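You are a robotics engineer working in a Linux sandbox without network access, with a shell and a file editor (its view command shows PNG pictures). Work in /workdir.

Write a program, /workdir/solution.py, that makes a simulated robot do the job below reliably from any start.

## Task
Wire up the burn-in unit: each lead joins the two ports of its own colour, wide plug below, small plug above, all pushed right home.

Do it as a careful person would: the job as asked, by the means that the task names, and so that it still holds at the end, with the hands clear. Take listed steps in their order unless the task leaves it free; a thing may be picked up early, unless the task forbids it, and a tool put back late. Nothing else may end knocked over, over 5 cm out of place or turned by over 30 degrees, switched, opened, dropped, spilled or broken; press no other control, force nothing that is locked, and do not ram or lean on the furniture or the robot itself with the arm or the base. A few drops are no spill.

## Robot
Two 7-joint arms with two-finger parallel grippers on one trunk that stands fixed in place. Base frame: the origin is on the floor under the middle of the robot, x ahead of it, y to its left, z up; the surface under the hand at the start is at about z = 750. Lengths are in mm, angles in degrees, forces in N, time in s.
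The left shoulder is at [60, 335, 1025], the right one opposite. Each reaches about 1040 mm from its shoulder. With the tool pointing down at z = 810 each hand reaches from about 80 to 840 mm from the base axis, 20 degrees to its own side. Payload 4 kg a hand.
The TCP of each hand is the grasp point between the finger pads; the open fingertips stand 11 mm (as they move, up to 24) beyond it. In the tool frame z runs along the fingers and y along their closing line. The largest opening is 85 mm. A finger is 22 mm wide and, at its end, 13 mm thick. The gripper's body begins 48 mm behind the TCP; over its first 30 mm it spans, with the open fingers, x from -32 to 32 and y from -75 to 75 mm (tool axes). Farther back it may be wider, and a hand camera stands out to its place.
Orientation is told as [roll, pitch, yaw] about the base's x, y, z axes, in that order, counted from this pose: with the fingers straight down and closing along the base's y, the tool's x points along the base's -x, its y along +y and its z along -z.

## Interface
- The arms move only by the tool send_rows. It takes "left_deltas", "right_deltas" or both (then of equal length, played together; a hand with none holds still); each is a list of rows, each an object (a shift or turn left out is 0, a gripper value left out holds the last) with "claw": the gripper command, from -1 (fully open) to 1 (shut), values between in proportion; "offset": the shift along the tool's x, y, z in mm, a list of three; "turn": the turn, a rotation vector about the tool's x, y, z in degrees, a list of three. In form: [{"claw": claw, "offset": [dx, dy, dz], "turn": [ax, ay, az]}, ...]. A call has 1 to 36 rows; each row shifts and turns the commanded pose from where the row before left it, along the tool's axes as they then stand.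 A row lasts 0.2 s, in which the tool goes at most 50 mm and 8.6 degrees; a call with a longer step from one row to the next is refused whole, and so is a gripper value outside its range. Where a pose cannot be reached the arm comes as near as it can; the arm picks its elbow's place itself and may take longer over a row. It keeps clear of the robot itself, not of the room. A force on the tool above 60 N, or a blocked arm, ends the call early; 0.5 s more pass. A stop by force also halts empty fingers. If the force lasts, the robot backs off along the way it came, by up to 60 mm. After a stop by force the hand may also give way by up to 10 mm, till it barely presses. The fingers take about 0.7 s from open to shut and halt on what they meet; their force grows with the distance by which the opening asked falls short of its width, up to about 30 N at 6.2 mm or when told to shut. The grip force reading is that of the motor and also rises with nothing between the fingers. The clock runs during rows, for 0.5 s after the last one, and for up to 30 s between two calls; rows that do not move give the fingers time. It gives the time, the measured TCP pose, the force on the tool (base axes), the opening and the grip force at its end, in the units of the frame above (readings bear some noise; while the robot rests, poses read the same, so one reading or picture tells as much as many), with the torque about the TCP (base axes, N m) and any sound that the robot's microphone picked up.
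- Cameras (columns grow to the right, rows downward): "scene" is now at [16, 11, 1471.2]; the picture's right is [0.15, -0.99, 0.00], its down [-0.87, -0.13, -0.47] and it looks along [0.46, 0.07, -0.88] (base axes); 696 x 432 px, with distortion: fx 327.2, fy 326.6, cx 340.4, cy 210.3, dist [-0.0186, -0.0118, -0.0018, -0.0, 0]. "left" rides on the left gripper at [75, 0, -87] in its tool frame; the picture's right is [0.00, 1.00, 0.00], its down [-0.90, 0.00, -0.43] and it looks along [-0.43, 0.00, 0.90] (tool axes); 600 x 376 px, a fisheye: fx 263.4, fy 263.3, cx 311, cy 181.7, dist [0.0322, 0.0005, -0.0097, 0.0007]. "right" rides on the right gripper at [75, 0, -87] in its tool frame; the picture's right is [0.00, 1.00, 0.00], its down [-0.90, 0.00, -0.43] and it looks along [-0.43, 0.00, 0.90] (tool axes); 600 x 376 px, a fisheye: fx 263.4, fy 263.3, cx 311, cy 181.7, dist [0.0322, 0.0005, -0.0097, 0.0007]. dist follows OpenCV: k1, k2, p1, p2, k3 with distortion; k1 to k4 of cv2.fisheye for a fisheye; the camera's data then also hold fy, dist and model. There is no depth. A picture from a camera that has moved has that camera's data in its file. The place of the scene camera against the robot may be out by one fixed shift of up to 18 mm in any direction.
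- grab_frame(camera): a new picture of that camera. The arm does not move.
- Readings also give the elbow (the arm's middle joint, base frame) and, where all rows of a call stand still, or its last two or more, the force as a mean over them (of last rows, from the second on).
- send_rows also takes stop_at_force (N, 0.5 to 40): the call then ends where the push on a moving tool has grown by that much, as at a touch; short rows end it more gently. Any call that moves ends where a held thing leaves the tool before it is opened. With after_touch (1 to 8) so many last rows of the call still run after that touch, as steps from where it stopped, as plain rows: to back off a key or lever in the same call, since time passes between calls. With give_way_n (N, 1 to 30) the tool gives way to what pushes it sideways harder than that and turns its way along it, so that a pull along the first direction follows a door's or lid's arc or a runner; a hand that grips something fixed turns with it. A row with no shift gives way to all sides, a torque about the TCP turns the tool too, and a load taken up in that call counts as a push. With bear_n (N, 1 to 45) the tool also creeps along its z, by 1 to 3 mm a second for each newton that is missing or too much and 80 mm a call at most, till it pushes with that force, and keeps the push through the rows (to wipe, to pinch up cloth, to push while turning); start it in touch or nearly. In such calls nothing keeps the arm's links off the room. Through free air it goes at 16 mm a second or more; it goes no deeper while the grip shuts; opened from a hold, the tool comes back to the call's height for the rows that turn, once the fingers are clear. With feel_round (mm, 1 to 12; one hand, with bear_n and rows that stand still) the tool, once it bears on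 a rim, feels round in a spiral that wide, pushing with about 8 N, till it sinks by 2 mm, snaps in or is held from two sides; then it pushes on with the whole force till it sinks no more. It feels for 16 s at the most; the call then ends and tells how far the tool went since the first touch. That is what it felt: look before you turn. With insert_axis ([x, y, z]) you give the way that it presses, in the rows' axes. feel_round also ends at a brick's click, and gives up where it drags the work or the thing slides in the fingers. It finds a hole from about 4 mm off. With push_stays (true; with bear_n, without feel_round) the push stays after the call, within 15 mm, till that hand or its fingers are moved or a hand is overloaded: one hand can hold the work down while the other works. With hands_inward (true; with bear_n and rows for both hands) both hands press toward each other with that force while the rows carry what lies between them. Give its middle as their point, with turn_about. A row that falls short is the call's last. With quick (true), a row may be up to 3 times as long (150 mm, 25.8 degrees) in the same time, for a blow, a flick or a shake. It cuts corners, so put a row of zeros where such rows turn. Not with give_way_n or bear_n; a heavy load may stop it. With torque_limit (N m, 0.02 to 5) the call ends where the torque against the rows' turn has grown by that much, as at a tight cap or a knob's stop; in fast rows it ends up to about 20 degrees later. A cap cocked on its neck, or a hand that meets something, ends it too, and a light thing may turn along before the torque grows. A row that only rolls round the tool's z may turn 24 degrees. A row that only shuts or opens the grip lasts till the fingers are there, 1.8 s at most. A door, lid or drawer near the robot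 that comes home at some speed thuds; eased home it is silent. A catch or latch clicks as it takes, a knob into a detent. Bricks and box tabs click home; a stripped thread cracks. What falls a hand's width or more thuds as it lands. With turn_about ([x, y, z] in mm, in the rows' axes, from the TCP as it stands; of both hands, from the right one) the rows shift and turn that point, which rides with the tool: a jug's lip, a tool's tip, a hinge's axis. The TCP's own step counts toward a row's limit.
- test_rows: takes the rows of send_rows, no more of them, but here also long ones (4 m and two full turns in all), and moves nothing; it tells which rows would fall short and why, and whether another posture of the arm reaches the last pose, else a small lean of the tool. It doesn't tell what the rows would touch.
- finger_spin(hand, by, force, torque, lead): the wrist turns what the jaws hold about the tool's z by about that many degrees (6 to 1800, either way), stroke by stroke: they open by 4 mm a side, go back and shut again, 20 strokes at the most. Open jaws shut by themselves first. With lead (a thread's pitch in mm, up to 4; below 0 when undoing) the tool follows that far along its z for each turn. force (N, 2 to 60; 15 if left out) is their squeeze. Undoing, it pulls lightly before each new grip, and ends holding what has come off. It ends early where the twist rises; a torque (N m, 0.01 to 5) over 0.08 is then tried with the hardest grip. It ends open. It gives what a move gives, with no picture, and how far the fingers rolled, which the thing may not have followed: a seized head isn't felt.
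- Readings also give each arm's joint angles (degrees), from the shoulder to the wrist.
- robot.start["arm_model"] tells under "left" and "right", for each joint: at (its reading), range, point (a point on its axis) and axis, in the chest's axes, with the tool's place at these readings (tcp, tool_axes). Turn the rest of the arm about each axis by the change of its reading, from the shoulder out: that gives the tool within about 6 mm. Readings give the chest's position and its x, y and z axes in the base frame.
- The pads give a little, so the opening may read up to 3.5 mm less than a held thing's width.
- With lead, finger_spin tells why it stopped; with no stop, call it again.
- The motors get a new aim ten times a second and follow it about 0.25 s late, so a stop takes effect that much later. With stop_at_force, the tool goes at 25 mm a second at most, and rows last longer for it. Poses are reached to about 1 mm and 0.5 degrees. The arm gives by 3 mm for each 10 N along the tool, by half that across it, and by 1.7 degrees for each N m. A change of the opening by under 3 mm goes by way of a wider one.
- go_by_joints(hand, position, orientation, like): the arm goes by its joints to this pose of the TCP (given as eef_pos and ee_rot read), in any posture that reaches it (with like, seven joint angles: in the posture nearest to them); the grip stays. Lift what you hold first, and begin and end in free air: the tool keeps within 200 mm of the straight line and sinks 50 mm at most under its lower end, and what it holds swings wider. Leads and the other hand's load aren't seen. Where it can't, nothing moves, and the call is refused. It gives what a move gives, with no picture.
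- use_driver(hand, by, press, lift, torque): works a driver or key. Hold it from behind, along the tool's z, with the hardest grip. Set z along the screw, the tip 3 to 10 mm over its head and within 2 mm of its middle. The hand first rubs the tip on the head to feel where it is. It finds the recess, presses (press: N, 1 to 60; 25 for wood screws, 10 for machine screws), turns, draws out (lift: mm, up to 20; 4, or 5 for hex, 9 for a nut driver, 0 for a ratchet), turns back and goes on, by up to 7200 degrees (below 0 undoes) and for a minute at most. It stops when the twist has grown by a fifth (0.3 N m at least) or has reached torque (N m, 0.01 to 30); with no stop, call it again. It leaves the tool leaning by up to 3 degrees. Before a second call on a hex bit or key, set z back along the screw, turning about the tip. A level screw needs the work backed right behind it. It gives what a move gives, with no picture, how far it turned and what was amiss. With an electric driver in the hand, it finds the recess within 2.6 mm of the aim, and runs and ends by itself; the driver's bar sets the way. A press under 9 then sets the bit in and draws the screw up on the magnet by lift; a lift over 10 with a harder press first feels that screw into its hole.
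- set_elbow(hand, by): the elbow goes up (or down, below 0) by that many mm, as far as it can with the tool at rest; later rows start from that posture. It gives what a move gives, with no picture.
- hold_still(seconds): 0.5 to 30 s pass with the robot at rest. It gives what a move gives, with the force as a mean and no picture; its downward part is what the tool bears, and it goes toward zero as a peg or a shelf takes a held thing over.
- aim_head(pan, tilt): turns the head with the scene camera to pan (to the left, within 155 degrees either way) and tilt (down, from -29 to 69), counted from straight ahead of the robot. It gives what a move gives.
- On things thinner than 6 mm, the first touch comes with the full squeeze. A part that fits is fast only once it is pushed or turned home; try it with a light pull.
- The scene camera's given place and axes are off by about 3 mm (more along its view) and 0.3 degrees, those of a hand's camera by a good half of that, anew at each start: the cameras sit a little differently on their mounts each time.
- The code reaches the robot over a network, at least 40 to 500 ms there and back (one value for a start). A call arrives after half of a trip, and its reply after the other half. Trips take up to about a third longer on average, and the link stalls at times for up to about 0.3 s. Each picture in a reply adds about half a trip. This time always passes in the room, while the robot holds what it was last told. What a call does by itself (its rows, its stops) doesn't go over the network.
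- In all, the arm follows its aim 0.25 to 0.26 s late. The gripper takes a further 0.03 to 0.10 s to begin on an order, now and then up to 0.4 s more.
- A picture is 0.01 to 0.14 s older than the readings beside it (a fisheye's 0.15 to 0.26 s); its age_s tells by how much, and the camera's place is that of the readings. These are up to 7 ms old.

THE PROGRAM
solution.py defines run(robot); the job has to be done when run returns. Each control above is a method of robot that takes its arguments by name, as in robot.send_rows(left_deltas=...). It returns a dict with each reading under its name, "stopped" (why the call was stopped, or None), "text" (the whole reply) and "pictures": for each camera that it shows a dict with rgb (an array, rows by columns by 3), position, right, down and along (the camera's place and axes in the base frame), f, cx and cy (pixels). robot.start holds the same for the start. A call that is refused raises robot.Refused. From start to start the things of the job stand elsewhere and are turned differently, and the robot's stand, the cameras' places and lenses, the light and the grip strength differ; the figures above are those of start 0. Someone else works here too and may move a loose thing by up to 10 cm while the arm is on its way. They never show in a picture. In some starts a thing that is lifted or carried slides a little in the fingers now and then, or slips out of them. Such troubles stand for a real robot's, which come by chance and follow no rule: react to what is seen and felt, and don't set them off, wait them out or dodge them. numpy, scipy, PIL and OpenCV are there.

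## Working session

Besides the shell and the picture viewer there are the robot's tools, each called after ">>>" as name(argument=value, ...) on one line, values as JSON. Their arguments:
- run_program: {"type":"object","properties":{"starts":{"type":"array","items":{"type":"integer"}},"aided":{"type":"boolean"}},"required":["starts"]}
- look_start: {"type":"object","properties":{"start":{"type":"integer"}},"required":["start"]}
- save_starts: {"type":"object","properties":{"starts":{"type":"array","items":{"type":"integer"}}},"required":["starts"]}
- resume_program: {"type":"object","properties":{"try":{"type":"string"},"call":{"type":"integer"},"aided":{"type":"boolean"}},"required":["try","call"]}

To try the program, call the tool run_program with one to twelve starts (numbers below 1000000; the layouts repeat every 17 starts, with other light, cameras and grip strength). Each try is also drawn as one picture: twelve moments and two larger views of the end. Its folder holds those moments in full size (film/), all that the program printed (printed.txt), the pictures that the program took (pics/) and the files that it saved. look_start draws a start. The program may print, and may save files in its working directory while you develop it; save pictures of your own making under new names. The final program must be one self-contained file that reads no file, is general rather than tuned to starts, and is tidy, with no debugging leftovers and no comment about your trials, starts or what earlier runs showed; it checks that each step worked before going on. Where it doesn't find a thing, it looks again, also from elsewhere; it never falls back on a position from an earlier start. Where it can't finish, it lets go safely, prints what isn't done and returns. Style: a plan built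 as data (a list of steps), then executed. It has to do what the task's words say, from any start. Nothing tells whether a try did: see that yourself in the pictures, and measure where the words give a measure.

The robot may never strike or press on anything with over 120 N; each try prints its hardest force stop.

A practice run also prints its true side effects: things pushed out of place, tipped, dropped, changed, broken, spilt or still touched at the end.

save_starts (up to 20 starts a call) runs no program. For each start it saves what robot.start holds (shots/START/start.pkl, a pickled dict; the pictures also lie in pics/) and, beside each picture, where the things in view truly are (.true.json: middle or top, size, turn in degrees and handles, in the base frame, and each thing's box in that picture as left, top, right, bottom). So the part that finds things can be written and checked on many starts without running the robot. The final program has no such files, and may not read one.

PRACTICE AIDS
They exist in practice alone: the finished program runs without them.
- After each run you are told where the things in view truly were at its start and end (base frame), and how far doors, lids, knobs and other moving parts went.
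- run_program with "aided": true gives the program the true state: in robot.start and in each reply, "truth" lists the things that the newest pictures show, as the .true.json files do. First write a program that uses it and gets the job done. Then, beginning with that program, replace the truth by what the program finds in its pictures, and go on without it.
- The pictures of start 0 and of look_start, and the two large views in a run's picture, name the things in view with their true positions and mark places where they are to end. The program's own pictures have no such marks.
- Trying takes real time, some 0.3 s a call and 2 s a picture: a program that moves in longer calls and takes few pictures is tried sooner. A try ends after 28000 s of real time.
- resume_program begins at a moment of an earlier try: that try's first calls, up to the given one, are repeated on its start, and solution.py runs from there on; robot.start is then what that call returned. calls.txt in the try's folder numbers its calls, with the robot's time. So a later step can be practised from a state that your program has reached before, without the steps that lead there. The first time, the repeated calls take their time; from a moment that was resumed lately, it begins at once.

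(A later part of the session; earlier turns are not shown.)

>>> run_program(starts=[57,60,61,62,63,64,65,68,72,73,75,76], aided=true)

```text
start 57: the program ran to its end; ended at 1903 s after 1010 calls; force stops 0; side effects: burn orange a is still touched; picture: runs/022_start57/film.png
truly, at the start (base frame, mm): red test lead middle [323.0, 361.0, 752.0]; red wide plug middle [434.0, 342.0, 754.0], turned -110.0 degrees; red small plug middle [421.0, 305.0, 753.0], turned -110.0 degrees; black test lead middle [356.0, 277.0, 752.0]; black wide plug middle [472.0, 287.0, 754.0], turned -116.0 degrees; black small plug middle [454.0, 251.0, 753.0], turned -116.0 degrees; white test lead middle [346.0, 158.0, 752.0]; white wide plug middle [451.0, 202.0, 754.0], turned -77.0 degrees; white small plug middle [460.0, 163.0, 753.0], turned -77.0 degrees; orange test lead middle [375.0, 70.0, 752.0]; orange wide plug middle [481.0, 111.0, 754.0], turned -79.0 degrees; orange small plug middle [489.0, 72.0, 753.0], turned -79.0 degrees; yellow test lead middle [382.0, -9.0, 752.0]; yellow wide plug middle [488.0, 14.0, 754.0], turned -77.0 degrees; yellow small plug middle [497.0, -25.0, 753.0], turned -77.0 degrees; purple test lead middle [305.0, -42.0, 753.0]
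truly, at the end (base frame, mm): red test lead middle [474.0, 280.0, 787.0]; red wide plug middle [532.0, 215.0, 782.0], turned -90.0 degrees; red small plug middle [588.0, 285.0, 842.0], turned -90.0 degrees; black test lead middle [502.0, 125.0, 786.0]; black wide plug middle [532.0, 145.0, 782.0], turned -90.0 degrees; black small plug middle [588.0, 75.0, 842.0], turned -90.0 degrees; white test lead middle [466.0, 193.0, 784.0]; white wide plug middle [532.0, 285.0, 782.0], turned -90.0 degrees; white small plug middle [588.0, 145.0, 842.0], turned -90.0 degrees; orange test lead middle [370.0, -54.0, 759.0]; orange wide plug middle [533.0, 5.0, 782.0], turned -90.0 degrees; orange small plug middle [305.0, -214.0, 754.0], turned -177.0 degrees; yellow test lead middle [508.0, 156.0, 784.0]; yellow wide plug middle [532.0, 75.0, 782.0], turned -90.0 degrees; yellow small plug middle [588.0, 215.0, 843.0], turned -91.0 degrees; purple test lead middle [270.0, -82.0, 751.0]
time limit; seated 8

start 60: the program ran to its end; ended at 1789 s after 880 calls; force stops 0; side effects: none; picture: runs/022_start60/film.png
truly, at the start (base frame, mm): red test lead middle [429.0, 264.0, 752.0]; red wide plug middle [539.0, 289.0, 754.0], turned -87.0 degrees; red small plug middle [541.0, 249.0, 753.0], turned -87.0 degrees; black test lead middle [431.0, 187.0, 752.0]; black wide plug middle [542.0, 211.0, 754.0], turned -88.0 degrees; black small plug middle [543.0, 171.0, 753.0], turned -88.0 degrees; white test lead middle [403.0, 121.0, 752.0]; white wide plug middle [513.0, 93.0, 754.0], turned -114.0 degrees; white small plug middle [497.0, 57.0, 753.0], turned -114.0 degrees; orange test lead middle [377.0, -76.0, 753.0]; orange wide plug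 middle [478.0, -25.0, 754.0], turned -72.0 degrees; orange small plug middle [488.0, -55.0, 754.0], turned -72.0 degrees; yellow test lead middle [437.0, -109.0, 753.0]; yellow wide plug middle [548.0, -93.0, 754.0], turned -91.0 degrees; yellow small plug middle [548.0, -133.0, 753.0], turned -91.0 degrees; purple test lead middle [445.0, -189.0, 752.0]
truly, at the end (base frame, mm): red test lead middle [534.0, 189.0, 787.0]; red wide plug middle [582.0, 115.0, 782.0], turned -90.0 degrees; red small plug middle [638.0, 185.0, 842.0], turned -90.0 degrees; black test lead middle [519.0, -25.0, 785.0]; black wide plug middle [582.0, 45.0, 782.0], turned -90.0 degrees; black small plug middle [638.0, -24.0, 842.0], turned -90.0 degrees; white test lead middle [516.0, 93.0, 784.0]; white wide plug middle [582.0, 185.0, 782.0], turned -90.0 degrees; white small plug middle [638.0, 45.0, 842.0], turned -90.0 degrees; orange test lead middle [519.0, -180.0, 801.0]; orange wide plug middle [583.0, -95.0, 782.0], turned 90.0 degrees; orange small plug middle [638.0, -235.0, 842.0], turned 90.0 degrees; yellow test lead middle [537.0, 63.0, 782.0]; yellow wide plug middle [582.0, -25.0, 782.0], turned -90.0 degrees; yellow small plug middle [638.0, 115.0, 842.0], turned -90.0 degrees; purple test lead middle [365.0, -184.0, 752.0]
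Not done: these plugs are not right home: red wide, red small, orange wide, orange small, yellow wide, yellow small, green wide, green small, blue wide, blue small, purple wide, purple small, white wide, white small, black wide, black small

start 61: the program ran to its end; ended at 1295 s after 639 calls; force stops 0; side effects: none; picture: runs/022_start61/film.png
truly, at the start (base frame, mm): red test lead middle [320.0, 282.0, 752.0]; red wide plug middle [432.0, 296.0, 754.0], turned -93.0 degrees; red small plug middle [430.0, 256.0, 753.0], turned -93.0 degrees; black test lead middle [329.0, 210.0, 752.0]; black wide plug middle [443.0, 204.0, 754.0], turned -103.0 degrees; black small plug middle [434.0, 165.0, 753.0], turned -103.0 degrees; white test lead middle [267.0, 44.0, 752.0]; white wide plug middle [370.0, 91.0, 754.0], turned -76.0 degrees; white small plug middle [380.0, 52.0, 753.0], turned -76.0 degrees; orange test lead middle [339.0, 7.0, 752.0]; orange wide plug middle [440.0, 64.0, 754.0], turned -82.0 degrees; orange small plug middle [446.0, 24.0, 753.0], turned -82.0 degrees; yellow test lead middle [307.0, -105.0, 752.0]; yellow wide plug middle [420.0, -97.0, 754.0], turned -96.0 degrees; yellow small plug middle [416.0, -137.0, 753.0], turned -96.0 degrees; purple test lead middle [290.0, -213.0, 752.0]
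truly, at the end (base frame, mm): red test lead middle [428.0, 186.0, 789.0]; red wide plug middle [483.0, 115.0, 782.0], turned -90.0 degrees; red small plug middle [538.0, 185.0, 842.0], turned -90.0 degrees; black test lead middle [419.0, -26.0, 784.0]; black wide plug middle [483.0, 45.0, 782.0], turned -90.0 degrees; black small plug middle [538.0, -25.0, 842.0], turned -90.0 degrees; white test lead middle [416.0, 93.0, 784.0]; white wide plug middle [483.0, 185.0, 782.0], turned -90.0 degrees; white small plug middle [538.0, 45.0, 842.0], turned -90.0 degrees; orange test lead middle [435.0, -184.0, 790.0]; orange wide plug middle [482.0, -95.0, 782.0], turned -90.0 degrees; orange small plug middle [538.0, -235.0, 842.0], turned -90.0 degrees; yellow test lead middle [438.0, 61.0, 785.0]; yellow wide plug middle [483.0, -25.0, 782.0], turned -90.0 degrees; yellow small plug middle [538.0, 115.0, 842.0], turned -90.0 degrees; purple test lead middle [290.0, -213.0, 752.0]
Not done: these plugs are not right home: red wide, red small, orange wide, orange small, yellow wide, yellow small, green wide, green small, blue wide, blue small, purple wide, purple small, white wide, white small, black wide, black small

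start 62: the program ran to its end; ended at 1111 s after 567 calls; force stops 0; side effects: none; picture: runs/022_start62/film.png
truly, at the start (base frame, mm): red test lead middle [318.0, 389.0, 752.0]; red wide plug middle [429.0, 409.0, 754.0], turned -90.0 degrees; red small plug middle [429.0, 369.0, 753.0], turned -90.0 degrees; black test lead middle [273.0, 246.0, 754.0]; black wide plug middle [363.0, 316.0, 754.0], turned -63.0 degrees; black small plug middle [382.0, 280.0, 754.0], turned -63.0 degrees; white test lead middle [336.0, 280.0, 752.0]; white wide plug middle [449.0, 294.0, 754.0], turned -92.0 degrees; white small plug middle [446.0, 254.0, 753.0], turned -93.0 degrees; orange test lead middle [305.0, 191.0, 752.0]; orange wide plug middle [415.0, 164.0, 754.0], turned -111.0 degrees; orange small plug middle [398.0, 128.0, 753.0], turned -116.0 degrees; yellow test lead middle [282.0, 79.0, 752.0]; yellow wide plug middle [395.0, 77.0, 754.0], turned -101.0 degrees; yellow small plug middle [388.0, 38.0, 753.0], turned -101.0 degrees; purple test lead middle [303.0, -84.0, 752.0]
truly, at the end (base frame, mm): red test lead middle [428.0, 336.0, 790.0]; red wide plug middle [483.0, 265.0, 782.0], turned -90.0 degrees; red small plug middle [538.0, 335.0, 842.0], turned -90.0 degrees; black test lead middle [414.0, 132.0, 787.0]; black wide plug middle [483.0, 195.0, 782.0], turned -90.0 degrees; black small plug middle [538.0, 125.0, 842.0], turned -90.0 degrees; white test lead middle [415.0, 244.0, 784.0]; white wide plug middle [483.0, 335.0, 782.0], turned -90.0 degrees; white small plug middle [538.0, 195.0, 842.0], turned -90.0 degrees; orange test lead middle [434.0, -23.0, 791.0]; orange wide plug middle [482.0, 55.0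, 782.0], turned -90.0 degrees; orange small plug middle [538.0, -85.0, 842.0], turned -90.0 degrees; yellow test lead middle [426.0, 200.0, 790.0]; yellow wide plug middle [482.0, 125.0, 782.0], turned -90.0 degrees; yellow small plug middle [538.0, 265.0, 842.0], turned -90.0 degrees; purple test lead middle [245.0, -15.0, 752.0]
Not done: these plugs are not right home: red wide, red small, orange wide, orange small, yellow wide, yellow small, green wide, green small, blue wide, blue small, purple wide, purple small, white wide, white small, black wide, black small

start 63: the program ran to its end; ended at 1176 s after 611 calls; force stops 0; side effects: none; picture: runs/022_start63/film.png
truly, at the start (base frame, mm): red test lead middle [300.0, 234.0, 752.0]; red wide plug middle [410.0, 261.0, 754.0], turned -86.0 degrees; red small plug middle [413.0, 221.0, 753.0], turned -86.0 degrees; black test lead middle [379.0, 285.0, 753.0]; black wide plug middle [492.0, 278.0, 754.0], turned -106.0 degrees; black small plug middle [481.0, 240.0, 753.0], turned -106.0 degrees; white test lead middle [313.0, 132.0, 752.0]; white wide plug middle [415.0, 182.0, 754.0], turned -74.0 degrees; white small plug middle [426.0, 144.0, 753.0], turned -74.0 degrees; orange test lead middle [375.0, 53.0, 752.0]; orange wide plug middle [479.0, 98.0, 754.0], turned -77.0 degrees; orange small plug middle [488.0, 59.0, 753.0], turned -77.0 degrees; yellow test lead middle [366.0, -18.0, 752.0]; yellow wide plug middle [477.0, 3.0, 754.0], turned -89.0 degrees; yellow small plug middle [478.0, -37.0, 753.0], turned -89.0 degrees; purple test lead middle [377.0, -134.0, 752.0]
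truly, at the end (base frame, mm): red test lead middle [477.0, 286.0, 791.0]; red wide plug middle [533.0, 215.0, 782.0], turned -90.0 degrees; red small plug middle [588.0, 285.0, 842.0], turned -90.0 degrees; black test lead middle [469.0, 139.0, 798.0]; black wide plug middle [533.0, 145.0, 782.0], turned -90.0 degrees; black small plug middle [588.0, 75.0, 842.0], turned 90.0 degrees; white test lead middle [466.0, 188.0, 786.0]; white wide plug middle [533.0, 285.0, 782.0], turned -90.0 degrees; white small plug middle [588.0, 145.0, 842.0], turned -90.0 degrees; orange test lead middle [487.0, -73.0, 789.0]; orange wide plug middle [533.0, 5.0, 782.0], turned -90.0 degrees; orange small plug middle [588.0, -135.0, 842.0], turned -90.0 degrees; yellow test lead middle [492.0, 161.0, 786.0]; yellow wide plug middle [533.0, 75.0, 782.0], turned -90.0 degrees; yellow small plug middle [588.0, 215.0, 842.0], turned -90.0 degrees; purple test lead middle [311.0, -77.0, 752.0]
Not done: these plugs are not right home: red wide, red small, orange wide, orange small, yellow wide, yellow small, green wide, green small, blue wide, blue small, purple wide, purple small, white wide, white small, black wide, black small

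start 64: the program ran to its end; ended at 1902 s after 861 calls; force stops 0; side effects: burn red a is still touched; picture: runs/022_start64/film.png
truly, at the start (base frame, mm): red test lead middle [309.0, 301.0, 752.0]; red wide plug middle [396.0, 373.0, 754.0], turned -61.0 degrees; red small plug middle [416.0, 338.0, 753.0], turned -61.0 degrees; black test lead middle [285.0, 203.0, 752.0]; black wide plug middle [403.0, 215.0, 754.0], turned -96.0 degrees; black small plug middle [387.0, 166.0, 754.0], turned -89.0 degrees; white test lead middle [367.0, 178.0, 752.0]; white wide plug middle [477.0, 205.0, 754.0], turned -88.0 degrees; white small plug middle [480.0, 163.0, 753.0], turned -85.0 degrees; orange test lead middle [358.0, 65.0, 753.0]; orange wide plug middle [469.0, 88.0, 754.0], turned -84.0 degrees; orange small plug middle [470.0, 49.0, 753.0], turned -90.0 degrees; yellow test lead middle [356.0, 16.0, 753.0]; yellow wide plug middle [467.0, 25.0, 754.0], turned -103.0 degrees; yellow small plug middle [465.0, -25.0, 753.0], turned -95.0 degrees; purple test lead middle [301.0, -27.0, 753.0]
truly, at the end (base frame, mm): red test lead middle [417.0, -75.0, 944.0]; red wide plug middle [461.0, -2.0, 1085.0], turned -20.0 degrees; red small plug middle [440.0, -117.0, 764.0], turned 166.0 degrees; black test lead middle [474.0, 67.0, 786.0]; black wide plug middle [531.0, 144.0, 782.0], turned -87.0 degrees; black small plug middle [588.0, 75.0, 842.0], turned -89.0 degrees; white test lead middle [475.0, 174.0, 783.0]; white wide plug middle [532.0, 285.0, 782.0], turned -90.0 degrees; white small plug middle [588.0, 145.0, 842.0], turned -90.0 degrees; orange test lead middle [352.0, -41.0, 758.0]; orange wide plug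 middle [363.0, 71.0, 754.0], turned 179.0 degrees; orange small plug middle [379.0, 57.0, 754.0], turned 151.0 degrees; yellow test lead middle [483.0, 157.0, 788.0]; yellow wide plug middle [531.0, 75.0, 782.0], turned -92.0 degrees; yellow small plug middle [588.0, 215.0, 842.0], turned -90.0 degrees; purple test lead middle [276.0, -10.0, 751.0]
time limit; seated 6

start 65: the program ran to its end; ended at 1902 s after 900 calls; force stops 0; side effects: burn green lead is still touched; picture: runs/022_start65/film.png
truly, at the start (base frame, mm): red test lead middle [278.0, 171.0, 752.0]; red wide plug middle [387.0, 201.0, 754.0], turned -85.0 degrees; red small plug middle [391.0, 161.0, 753.0], turned -85.0 degrees; black test lead middle [202.0, -11.0, 750.0]; black wide plug middle [312.0, 18.0, 754.0], turned -85.0 degrees; black small plug middle [315.0, -22.0, 753.0], turned -85.0 degrees; white test lead middle [336.0, 34.0, 753.0]; white wide plug middle [449.0, 36.0, 754.0], turned -101.0 degrees; white small plug middle [441.0, -4.0, 753.0], turned -101.0 degrees; orange test lead middle [319.0, -81.0, 754.0]; orange wide plug middle [426.0, -44.0, 754.0], turned -88.0 degrees; orange small plug middle [432.0, -81.0, 753.0], turned -81.0 degrees; yellow test lead middle [328.0, -111.0, 753.0]; yellow wide plug middle [437.0, -142.0, 754.0], turned -112.0 degrees; yellow small plug middle [419.0, -177.0, 753.0], turned -116.0 degrees; purple test lead middle [293.0, -280.0, 752.0]
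truly, at the end (base frame, mm): red test lead middle [427.0, 136.0, 791.0]; red wide plug middle [483.0, 65.0, 782.0], turned -90.0 degrees; red small plug middle [538.0, 135.0, 842.0], turned -90.0 degrees; black test lead middle [411.0, -59.0, 790.0]; black wide plug middle [483.0, -5.0, 782.0], turned -90.0 degrees; black small plug middle [538.0, -75.0, 842.0], turned 90.0 degrees; white test lead middle [414.0, 46.0, 784.0]; white wide plug middle [483.0, 135.0, 782.0], turned -90.0 degrees; white small plug middle [538.0, -5.0, 842.0], turned -90.0 degrees; orange test lead middle [469.0, -68.0, 797.0]; orange wide plug middle [388.0, -50.0, 756.0], turned 39.0 degrees; orange small plug middle [390.0, -6.0, 754.0], turned 31.0 degrees; yellow test lead middle [503.0, -48.0, 816.0]; yellow wide plug middle [481.0, -76.0, 782.0], turned -84.0 degrees; yellow small plug middle [538.0, 65.0, 842.0], turned 90.0 degrees; purple test lead middle [242.0, -222.0, 752.0]
time limit; seated 8

start 68: the program ran to its end; ended at 1697 s after 785 calls; force stops 0; side effects: none; picture: runs/022_start68/film.png
truly, at the start (base frame, mm): red test lead middle [240.0, 340.0, 752.0]; red wide plug middle [352.0, 356.0, 754.0], turned -92.0 degrees; red small plug middle [351.0, 316.0, 753.0], turned -92.0 degrees; black test lead middle [335.0, 345.0, 754.0]; black wide plug middle [447.0, 325.0, 754.0], turned -113.0 degrees; black small plug middle [431.0, 289.0, 753.0], turned -113.0 degrees; white test lead middle [331.0, 196.0, 752.0]; white wide plug middle [435.0, 229.0, 754.0], turned -75.0 degrees; white small plug middle [446.0, 190.0, 753.0], turned -75.0 degrees; orange test lead middle [284.0, 146.0, 752.0]; orange wide plug middle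 [395.0, 168.0, 754.0], turned -89.0 degrees; orange small plug middle [396.0, 128.0, 753.0], turned -89.0 degrees; yellow test lead middle [296.0, 58.0, 752.0]; yellow wide plug middle [404.0, 94.0, 754.0], turned -82.0 degrees; yellow small plug middle [410.0, 54.0, 753.0], turned -82.0 degrees; purple test lead middle [256.0, -46.0, 752.0]
truly, at the end (base frame, mm): red test lead middle [425.0, 335.0, 792.0]; red wide plug middle [482.0, 265.0, 782.0], turned -90.0 degrees; red small plug middle [538.0, 335.0, 842.0], turned -90.0 degrees; black test lead middle [413.0, 134.0, 786.0]; black wide plug middle [482.0, 195.0, 782.0], turned -90.0 degrees; black small plug middle [538.0, 125.0, 842.0], turned -90.0 degrees; white test lead middle [414.0, 250.0, 785.0]; white wide plug middle [482.0, 335.0, 782.0], turned -90.0 degrees; white small plug middle [538.0, 195.0, 842.0], turned -90.0 degrees; orange test lead middle [433.0, -23.0, 793.0]; orange wide plug middle [482.0, 55.0, 782.0], turned -90.0 degrees; orange small plug middle [538.0, -85.0, 842.0], turned -90.0 degrees; yellow test lead middle [436.0, 180.0, 776.0]; yellow wide plug middle [482.0, 125.0, 782.0], turned -90.0 degrees; yellow small plug middle [538.0, 265.0, 842.0], turned -90.0 degrees; purple test lead middle [220.0, -31.0, 751.0]
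Not done: these plugs are not right home: red wide, red small, orange wide, orange small, yellow wide, yellow small, green wide, green small, blue wide, blue small, purple wide, purple small, white wide, white small, black wide, black small

start 72: the program ran to its end; ended at 1876 s after 841 calls; force stops 0; side effects: none; picture: runs/022_start72/film.png
truly, at the start (base frame, mm): red test lead middle [455.0, 218.0, 752.0]; red wide plug middle [559.0, 263.0, 754.0], turned -77.0 degrees; red small plug middle [568.0, 224.0, 753.0], turned -77.0 degrees; black test lead middle [401.0, 92.0, 752.0]; black wide plug middle [497.0, 153.0, 754.0], turned -68.0 degrees; black small plug middle [512.0, 116.0, 753.0], turned -68.0 degrees; white test lead middle [479.0, 112.0, 755.0]; white wide plug middle [590.0, 99.0, 754.0], turned -107.0 degrees; white small plug middle [579.0, 60.0, 753.0], turned -107.0 degrees; orange test lead middle [436.0, -56.0, 753.0]; orange wide plug middle [535.0, 5.0, 754.0], turned -66.0 degrees; orange small plug middle [543.0, -31.0, 753.0], turned -69.0 degrees; yellow test lead middle [463.0, -111.0, 753.0]; yellow wide plug middle [575.0, -96.0, 754.0], turned -89.0 degrees; yellow small plug middle [575.0, -136.0, 753.0], turned -92.0 degrees; purple test lead middle [431.0, -221.0, 752.0]
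truly, at the end (base frame, mm): red test lead middle [574.0, 184.0, 793.0]; red wide plug middle [633.0, 115.0, 782.0], turned -90.0 degrees; red small plug middle [688.0, 185.0, 842.0], turned 90.0 degrees; black test lead middle [575.0, -34.0, 782.0]; black wide plug middle [633.0, 45.0, 782.0], turned -90.0 degrees; black small plug middle [688.0, -25.0, 842.0], turned -90.0 degrees; white test lead middle [564.0, 96.0, 785.0]; white wide plug middle [633.0, 185.0, 782.0], turned -90.0 degrees; white small plug middle [688.0, 45.0, 842.0], turned -90.0 degrees; orange test lead middle [567.0, -184.0, 783.0]; orange wide plug middle [633.0, -95.0, 782.0], turned -90.0 degrees; orange small plug middle [688.0, -235.0, 842.0], turned -90.0 degrees; yellow test lead middle [607.0, 52.0, 780.0]; yellow wide plug middle [633.0, -25.0, 782.0], turned -90.0 degrees; yellow small plug middle [688.0, 115.0, 842.0], turned -90.0 degrees; purple test lead middle [365.0, -187.0, 751.0]
Not done: these plugs are not right home: red wide, red small, orange wide, orange small, yellow wide, yellow small, green wide, green small, blue wide, blue small, purple wide, purple small, white wide, white small, black wide, black small

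start 73: the program ran to its end; ended at 1449 s after 755 calls; force stops 0; side effects: none; picture: runs/022_start73/film.png
truly, at the start (base frame, mm): red test lead middle [392.0, 367.0, 752.0]; red wide plug middle [505.0, 373.0, 754.0], turned -97.0 degrees; red small plug middle [500.0, 333.0, 753.0], turned -97.0 degrees; black test lead middle [334.0, 287.0, 752.0]; black wide plug middle [447.0, 281.0, 754.0], turned -103.0 degrees; black small plug middle [438.0, 242.0, 753.0], turned -103.0 degrees; white test lead middle [326.0, 170.0, 753.0]; white wide plug middle [423.0, 219.0, 754.0], turned 125.0 degrees; white small plug middle [436.0, 158.0, 755.0], turned 79.0 degrees; orange test lead middle [379.0, 125.0, 752.0]; orange wide plug middle [491.0, 144.0, 754.0], turned -90.0 degrees; orange small plug middle [489.0, 104.0, 753.0], turned -90.0 degrees; yellow test lead middle [367.0, -21.0, 754.0]; yellow wide plug middle [476.0, 9.0, 754.0], turned -90.0 degrees; yellow small plug middle [480.0, -33.0, 754.0], turned -83.0 degrees; purple test lead middle [397.0, -25.0, 753.0]
truly, at the end (base frame, mm): red test lead middle [473.0, 281.0, 794.0]; red wide plug middle [532.0, 215.0, 782.0], turned -90.0 degrees; red small plug middle [588.0, 285.0, 842.0], turned 90.0 degrees; black test lead middle [469.0, 74.0, 784.0]; black wide plug middle [532.0, 145.0, 782.0], turned -90.0 degrees; black small plug middle [588.0, 75.0, 842.0], turned -90.0 degrees; white test lead middle [478.0, 192.0, 782.0]; white wide plug middle [532.0, 285.0, 782.0], turned 90.0 degrees; white small plug middle [588.0, 145.0, 842.0], turned -90.0 degrees; orange test lead middle [483.0, -73.0, 792.0]; orange wide plug middle [533.0, 5.0, 782.0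], turned -90.0 degrees; orange small plug middle [588.0, -135.0, 842.0], turned -90.0 degrees; yellow test lead middle [487.0, 164.0, 781.0]; yellow wide plug middle [532.0, 75.0, 782.0], turned -90.0 degrees; yellow small plug middle [588.0, 215.0, 842.0], turned -90.0 degrees; purple test lead middle [338.0, -17.0, 752.0]
Not done: these plugs are not right home: red wide, red small, orange wide, orange small, yellow wide, yellow small, green wide, green small, blue wide, blue small, purple wide, purple small, white wide, white small, black wide, black small

start 75: the program ran to its end; ended at 1901 s after 979 calls; force stops 0; side effects: none; picture: runs/022_start75/film.png
truly, at the start (base frame, mm): red test lead middle [259.0, 408.0, 752.0]; red wide plug middle [362.0, 362.0, 754.0], turned -124.0 degrees; red small plug middle [340.0, 329.0, 753.0], turned -124.0 degrees; black test lead middle [288.0, 206.0, 753.0]; black wide plug middle [381.0, 275.0, 754.0], turned -62.0 degrees; black small plug middle [394.0, 237.0, 753.0], turned -63.0 degrees; white test lead middle [247.0, 138.0, 752.0]; white wide plug middle [355.0, 158.0, 754.0], turned -94.0 degrees; white small plug middle [361.0, 119.0, 753.0], turned -91.0 degrees; orange test lead middle [337.0, 142.0, 754.0]; orange wide plug middle [448.0, 143.0, 754.0], turned -100.0 degrees; orange small plug middle [441.0, 103.0, 753.0], turned -100.0 degrees; yellow test lead middle [303.0, 43.0, 752.0]; yellow wide plug middle [410.0, 5.0, 754.0], turned -119.0 degrees; yellow small plug middle [391.0, -30.0, 753.0], turned -119.0 degrees; purple test lead middle [280.0, -146.0, 753.0]
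truly, at the end (base frame, mm): red test lead middle [424.0, 284.0, 793.0]; red wide plug middle [482.0, 215.0, 782.0], turned -90.0 degrees; red small plug middle [538.0, 285.0, 842.0], turned -90.0 degrees; black test lead middle [424.0, 72.0, 783.0]; black wide plug middle [482.0, 145.0, 782.0], turned -90.0 degrees; black small plug middle [538.0, 76.0, 842.0], turned -90.0 degrees; white test lead middle [417.0, 195.0, 781.0]; white wide plug middle [482.0, 285.0, 782.0], turned -89.0 degrees; white small plug middle [538.0, 145.0, 842.0], turned -90.0 degrees; orange test lead middle [369.0, 146.0, 769.0]; orange wide plug middle [483.0, 5.0, 782.0], turned -90.0 degrees; orange small plug middle [273.0, 310.0, 756.0], turned 34.0 degrees; yellow test lead middle [439.0, 145.0, 782.0]; yellow wide plug middle [482.0, 75.0, 782.0], turned -90.0 degrees; yellow small plug middle [538.0, 215.0, 842.0], turned -90.0 degrees; purple test lead middle [228.0, -126.0, 752.0]
time limit; seated 9

start 76: the program ran to its end; ended at 1453 s after 713 calls; force stops 0; side effects: none; picture: runs/022_start76/film.png
truly, at the start (base frame, mm): red test lead middle [325.0, 275.0, 753.0]; red wide plug middle [427.0, 334.0, 754.0], turned -66.0 degrees; red small plug middle [431.0, 294.0, 753.0], turned -68.0 degrees; black test lead middle [294.0, 235.0, 753.0]; black wide plug middle [406.0, 236.0, 754.0], turned -96.0 degrees; black small plug middle [403.0, 198.0, 753.0], turned -99.0 degrees; white test lead middle [296.0, 57.0, 753.0]; white wide plug middle [382.0, 127.0, 754.0], turned -61.0 degrees; white small plug middle [404.0, 97.0, 753.0], turned -63.0 degrees; orange test lead middle [320.0, 19.0, 752.0]; orange wide plug middle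 [427.0, 49.0, 754.0], turned -80.0 degrees; orange small plug middle [434.0, 11.0, 753.0], turned -84.0 degrees; yellow test lead middle [307.0, -83.0, 752.0]; yellow wide plug middle [402.0, -34.0, 754.0], turned -60.0 degrees; yellow small plug middle [422.0, -68.0, 753.0], turned -60.0 degrees; purple test lead middle [264.0, -136.0, 752.0]
truly, at the end (base frame, mm): red test lead middle [420.0, 228.0, 791.0]; red wide plug middle [483.0, 165.0, 782.0], turned -90.0 degrees; red small plug middle [538.0, 235.0, 842.0], turned -90.0 degrees; black test lead middle [422.0, 18.0, 786.0]; black wide plug middle [483.0, 95.0, 782.0], turned -90.0 degrees; black small plug middle [538.0, 25.0, 842.0], turned -90.0 degrees; white test lead middle [416.0, 151.0, 784.0]; white wide plug middle [483.0, 235.0, 782.0], turned -90.0 degrees; white small plug middle [538.0, 95.0, 842.0], turned -90.0 degrees; orange test lead middle [434.0, -124.0, 789.0]; orange wide plug middle [483.0, -45.0, 782.0], turned -90.0 degrees; orange small plug middle [538.0, -185.0, 842.0], turned -90.0 degrees; yellow test lead middle [435.0, 112.0, 782.0]; yellow wide plug middle [483.0, 25.0, 782.0], turned -90.0 degrees; yellow small plug middle [538.0, 165.0, 842.0], turned -90.0 degrees; purple test lead middle [266.0, -137.0, 752.0]
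Not done: these plugs are not right home: red wide, red small, orange wide, orange small, yellow wide, yellow small, green wide, green small, blue wide, blue small, purple wide, purple small, white wide, white small, black wide, black small
```

```bash
cd /workdir; python3 - <<'E'
import glob,re
rows=[]
for f in sorted(glob.glob('runs/022_start*/log.txt')):
    L=open(f).read().splitlines(); last=None; seen=set()
    for i,l in enumerate(L):
        m=re.search(r'ex\d+ (\w+) (\w) .*\| (\w) (lay|LIFT|STRETCH) b(-?\d+).*>(\S+) h(\S+)',l)
        if m: last=m
        if ' T twist' in l and last:
            first=last.group(1) not in seen; seen.add(last.group(1))
            parts=l.split(' T ')[1].split(' | ')
            g=lambda t:[p for p in parts if p.startswith(t)]
            short=lambda p:re.sub(r'^\S+?:(\(\S+\) )?','',p)
            if first and last.group(4)=='lay':
                rows.append((int(parts[0].split()[1]),f[14:16],last.group(1),last.group(2),last.group(7),'%-17s'%short((g('hang') or ['x:-'])[0]),'%-16s'%short((g('0.3') or ['x:-'])[0]),'%-15s'%short((g('1.0') or ['x:-'])[0]),'%-15s'%short((g('c:') or ['x:-'])[0]),short(parts[-1])))
for r in sorted(rows): print(*r)
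E
```

```text
-45 57 yel w -80 a141 t10 z21-50   a168 t59 z-3-23  a-173 t80 z-1-10 a-175 t90 z0-7  a-178 t90 z0-7
-45 60 whi w 80 a159 t2 z12-41    a176 t56 z-3-22  a179 t90 z0-8   a168 t90 z0-7   a170 t90 z0-7
-45 63 yel w -80 a156 t6 z19-48    a170 t43 z-3-27  a178 t90 z0-12  a178 t90 z0-9   a175 t90 z0-7
-45 64 yel w 100 a-168 t3 z32-60   a-158 t37 z-2-24 a177 t88 z0-7   a178 t88 z0-8   a177 t90 z0-14
-45 68 ora w -70 a153 t4 z24-52    a167 t46 z-3-26  a177 t90 z0-12  a172 t90 z0-7   a-173 t90 z0-7
-45 68 whi w 90 a146 t7 z11-40    a173 t59 z-3-23  a-173 t90 z0-9  a-166 t90 z0-11 a-167 t86 z0-8
-45 68 yel w 80 a148 t5 z21-50    a163 t42 z-3-27  a174 t90 z0-12  a137 t83 z-1-16 a1 t85 z-1-14
-45 72 whi w 60 a142 t3 z11-39    a143 t7 z-68--39 a151 t21 z-80--52 a145 t17 z-86--57 a176 t14 z-111--81
-45 72 yel w -80 a166 t5 z43-72    a177 t40 z-2-26  a176 t90 z0-7   a176 t90 z0-7   a173 t90 z0-7
-45 73 whi w -60 a-25 t2 z62-90    a-16 t14 z-1-28  a-7 t90 z0-7    a-162 t90 z0-7  a-158 t90 z0-7
-45 75 red w 60 a149 t2 z27-55    a162 t44 z-3-26  a175 t90 z0-12  a-174 t90 z0-12 a-169 t90 z0-7
-45 75 yel w -100 a153 t3 z21-49    a167 t49 z-3-25  a178 t90 z0-11  a178 t90 z0-9   a173 t90 z0-7
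-45 76 yel w 90 a132 t8 z20-49    a160 t58 z-3-23  a-171 t90 z0-13 a-167 t90 z0-11 a-168 t89 z0-7
-25 57 bla w -90 a-144 t8 z19-48   a-160 t46 z-3-26 a164 t90 z0-7   a160 t90 z0-7   a164 t90 z0-7
-25 57 red w 110 a171 t3 z17-45    a178 t46 z-3-25  a-180 t90 z0-11 a-177 t90 z0-10 a-180 t90 z0-7
-25 60 yel w -90 a-65 t9 z43-72    a-75 t14 z-1-28  a-21 t86 z0-15  a-102 t84 z-1-15 a-48 t85 z-1-15
-25 61 bla w 60 a169 t3 z19-47    a179 t50 z-3-24  a179 t90 z0-11  a179 t90 z0-8   a-177 t89 z0-7
-25 62 bla w 90 a-159 t13 z9-39   a-143 t72 z-2-15 a-168 t90 z0-7  a-164 t90 z0-7  a-165 t90 z0-7
-25 63 bla w -60 a162 t4 z10-38    a170 t48 z-3-25  a173 t90 z0-14  a86 t83 z-1-15  a5 t90 z0-8
-25 63 whi w 100 a168 t3 z9-37     a-180 t55 z5-30  a-180 t90 z0-12 a-175 t88 z0-13 a-176 t85 z-1-9
-25 64 whi w 70 a-177 t29 z51-81  a-177 t29 z51-81 a-176 t28 z51-81 a-177 t29 z51-81 a-140 t61 z-3-17
-25 65 whi w 60 a154 t3 z8-36     a165 t53 z-3-24  a171 t90 z0-14  a168 t88 z0-14  a177 t90 z0-7
-25 65 yel w 90 a66 t4 z61-89     a73 t23 z-1-29   a177 t90 z0-8   a-173 t90 z0-8  a-173 t90 z0-8
-25 68 bla w 80 a159 t6 z7-36     a165 t49 z-3-24  a157 t86 z0-15  a125 t81 z-1-16 a-171 t90 z0-7
-25 68 red w 110 a169 t3 z19-47    a179 t47 z-3-25  a-180 t90 z0-12 a175 t85 z-1-12 a-179 t88 z0-8
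-25 75 whi w 70 -                 -                -               -               a-132 t90 z0-7
-25 76 red w 60 a169 t3 z22-50    a175 t39 z-2-26  a179 t90 z0-11  a177 t89 z0-13  a5 t89 z0-14
0 60 red w 70 a-166 t3 z19-47   a-165 t44 z-2-24 a-175 t90 z0-12 a-176 t90 z0-11 a-177 t90 z0-7
0 62 whi w 90 a-166 t4 z14-42   a-163 t50 z-3-22 a-176 t90 z0-11 a175 t90 z0-10  a171 t89 z0-7
0 63 ora w -60 a-164 t4 z15-44   a-162 t48 z-3-23 a-166 t77 z-1-11 a-165 t85 z-1-8 a-160 t90 z0-7
0 73 bla w 90 a-173 t3 z20-48   a-169 t52 z-3-22 a-176 t90 z0-12 a-171 t89 z0-11 a-171 t86 z0-8
0 73 red w -70 a-164 t3 z21-49   a-165 t42 z-2-25 a-175 t90 z0-11 a-1 t90 z0-7    a-1 t90 z0-7
25 57 whi w 100 a-141 t4 z12-40   a-144 t43 z-2-23 a-172 t90 z0-10 a-170 t90 z0-9  a-173 t90 z0-7
25 60 bla w 90 a-146 t4 z31-60   a-151 t37 z-2-24 a-172 t90 z0-10 a-165 t90 z0-8  a-161 t90 z0-7
25 61 ora w -60 a-108 t4 z28-57   a-121 t36 z-2-26 a-177 t90 z0-7  a-177 t90 z0-7  a178 t90 z0-7
25 61 red w 60 a-140 t3 z19-47   a-144 t39 z-2-24 a-171 t90 z0-11 a-164 t90 z0-11 a-159 t89 z0-7
25 61 yel w -90 a-122 t7 z30-59   a-129 t24 z-1-27 a-171 t90 z0-10 a-171 t90 z0-7  a-173 t90 z0-7
25 63 red w 100 a-138 t4 z28-56   a-143 t30 z-1-26 a-170 t90 z0-11 a-165 t90 z0-10 a-162 t90 z0-7
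25 65 bla w -80 a-150 t5 z14-43   a-152 t49 z-3-22 a-171 t90 z0-13 a-7 t90 z0-12   a-5 t90 z0-7
25 65 red w 70 a-141 t3 z21-50   a-144 t38 z-2-24 a-172 t90 z0-12 a-172 t90 z0-10 a-169 t90 z0-7
25 75 bla w 80 a-134 t6 z11-40   a-159 t61 z-3-23 a177 t90 z0-7   a177 t90 z0-7   a-168 t90 z0-7
25 76 bla w -80 a-75 t9 z8-37     a-109 t52 z-3-22 a-143 t79 z-1-12 a-142 t90 z0-11 a-128 t83 z-1-9
25 76 ora w -60 a-135 t4 z19-47   a-140 t44 z-2-22 a-170 t90 z0-10 a-172 t90 z0-9  a-164 t90 z0-7
45 60 ora w -70 a76 t8 z18-47     a66 t64 z-3-21   a12 t90 z0-13   a86 t90 z0-13   a13 t90 z0-11
45 61 whi w 60 a-116 t3 z12-41   a-118 t19 z-1-27 a-168 t90 z0-10 a-161 t90 z0-11 a-157 t88 z0-8
45 62 ora w -60 a-129 t4 z14-43   a-134 t37 z-2-24 a-168 t90 z0-7  a-168 t90 z0-7  a-170 t90 z0-7
45 62 red w 70 a-120 t4 z19-48   a-126 t18 z-1-27 a-168 t90 z0-12 a-169 t90 z0-10 a-162 t90 z0-7
45 62 yel w -80 a-115 t7 z23-52   a-121 t11 z-1-28 a-167 t90 z0-11 a-167 t90 z0-10 a-170 t90 z0-7
45 64 bla w 90 a-116 t4 z16-45   a-119 t3 z0-28   a-171 t90 z0-13 a-162 t90 z0-12 a-161 t90 z0-7
45 72 ora w 80 a-119 t2 z20-48   a-132 t32 z-2-29 a-174 t90 z0-7  a-174 t90 z0-7  a-173 t90 z0-7
45 72 red w -70 a-120 t3 z28-56   a-127 t21 z-1-27 a-168 t90 z0-13 a7 t88 z0-8     a8 t90 z0-7
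45 73 ora w -60 a-111 t5 z25-54   a-118 t24 z-1-27 a-167 t90 z0-9  a-167 t90 z0-7  a-168 t90 z0-7
45 73 yel w -80 a-114 t7 z23-51   a-118 t12 z-1-28 a-164 t90 z0-11 a-164 t90 z0-11 a163 t87 z0-8
```

```bash
cd /workdir; ls; ls dev; ls runs | tail -30; wc -l dev/p*.py
```

```text
dev
pics
runs
shots
solution.py
start0
v
base.py
build.sh
collect.py
full.py
lg.sh
mont.py
p1_head.py
p2_cal.py
p3_cable.py
p3_floor.py
p3_plug.py
p4_grip.py
p5_hand.py
p6_job.py
p9_debug.py
rect.py
show.py
t_cal.py
t_cal2.py
t_cal3.py
t_ch.py
t_col.py
t_col2.py
t_dim.py
t_fl.py
t_gr.py
t_h.py
t_in.py
t_in2.py
t_lay.py
t_lay2.py
t_lay3.py
t_mix.py
t_mo.py
t_ov.py
t_ov2.py
t_plug.py
t_smoke.py
t_sp.py
t_sv.py
t_unit.py
t_z.py
tri.py
v2
v3
v4a
x1.py
x2.py
x3.py
x4.py
x5.py
x6.py
x7.py
020_start51
020_start52
020_start55
020_start56
020_start58
020_start59
021_start57
021_start60
021_start61
021_start62
021_start63
021_start64
021_start65
021_start68
021_start72
021_start73
021_start75
021_start76
022_start57
022_start60
022_start61
022_start62
022_start63
022_start64
022_start65
022_start68
022_start72
022_start73
022_start75
022_start76
  261 dev/p1_head.py
   52 dev/p2_cal.py
   77 dev/p3_cable.py
   74 dev/p3_floor.py
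  205 dev/p3_plug.py
  157 dev/p4_grip.py
  130 dev/p5_hand.py
  600 dev/p6_job.py
  101 dev/p9_debug.py
 1657 total
```

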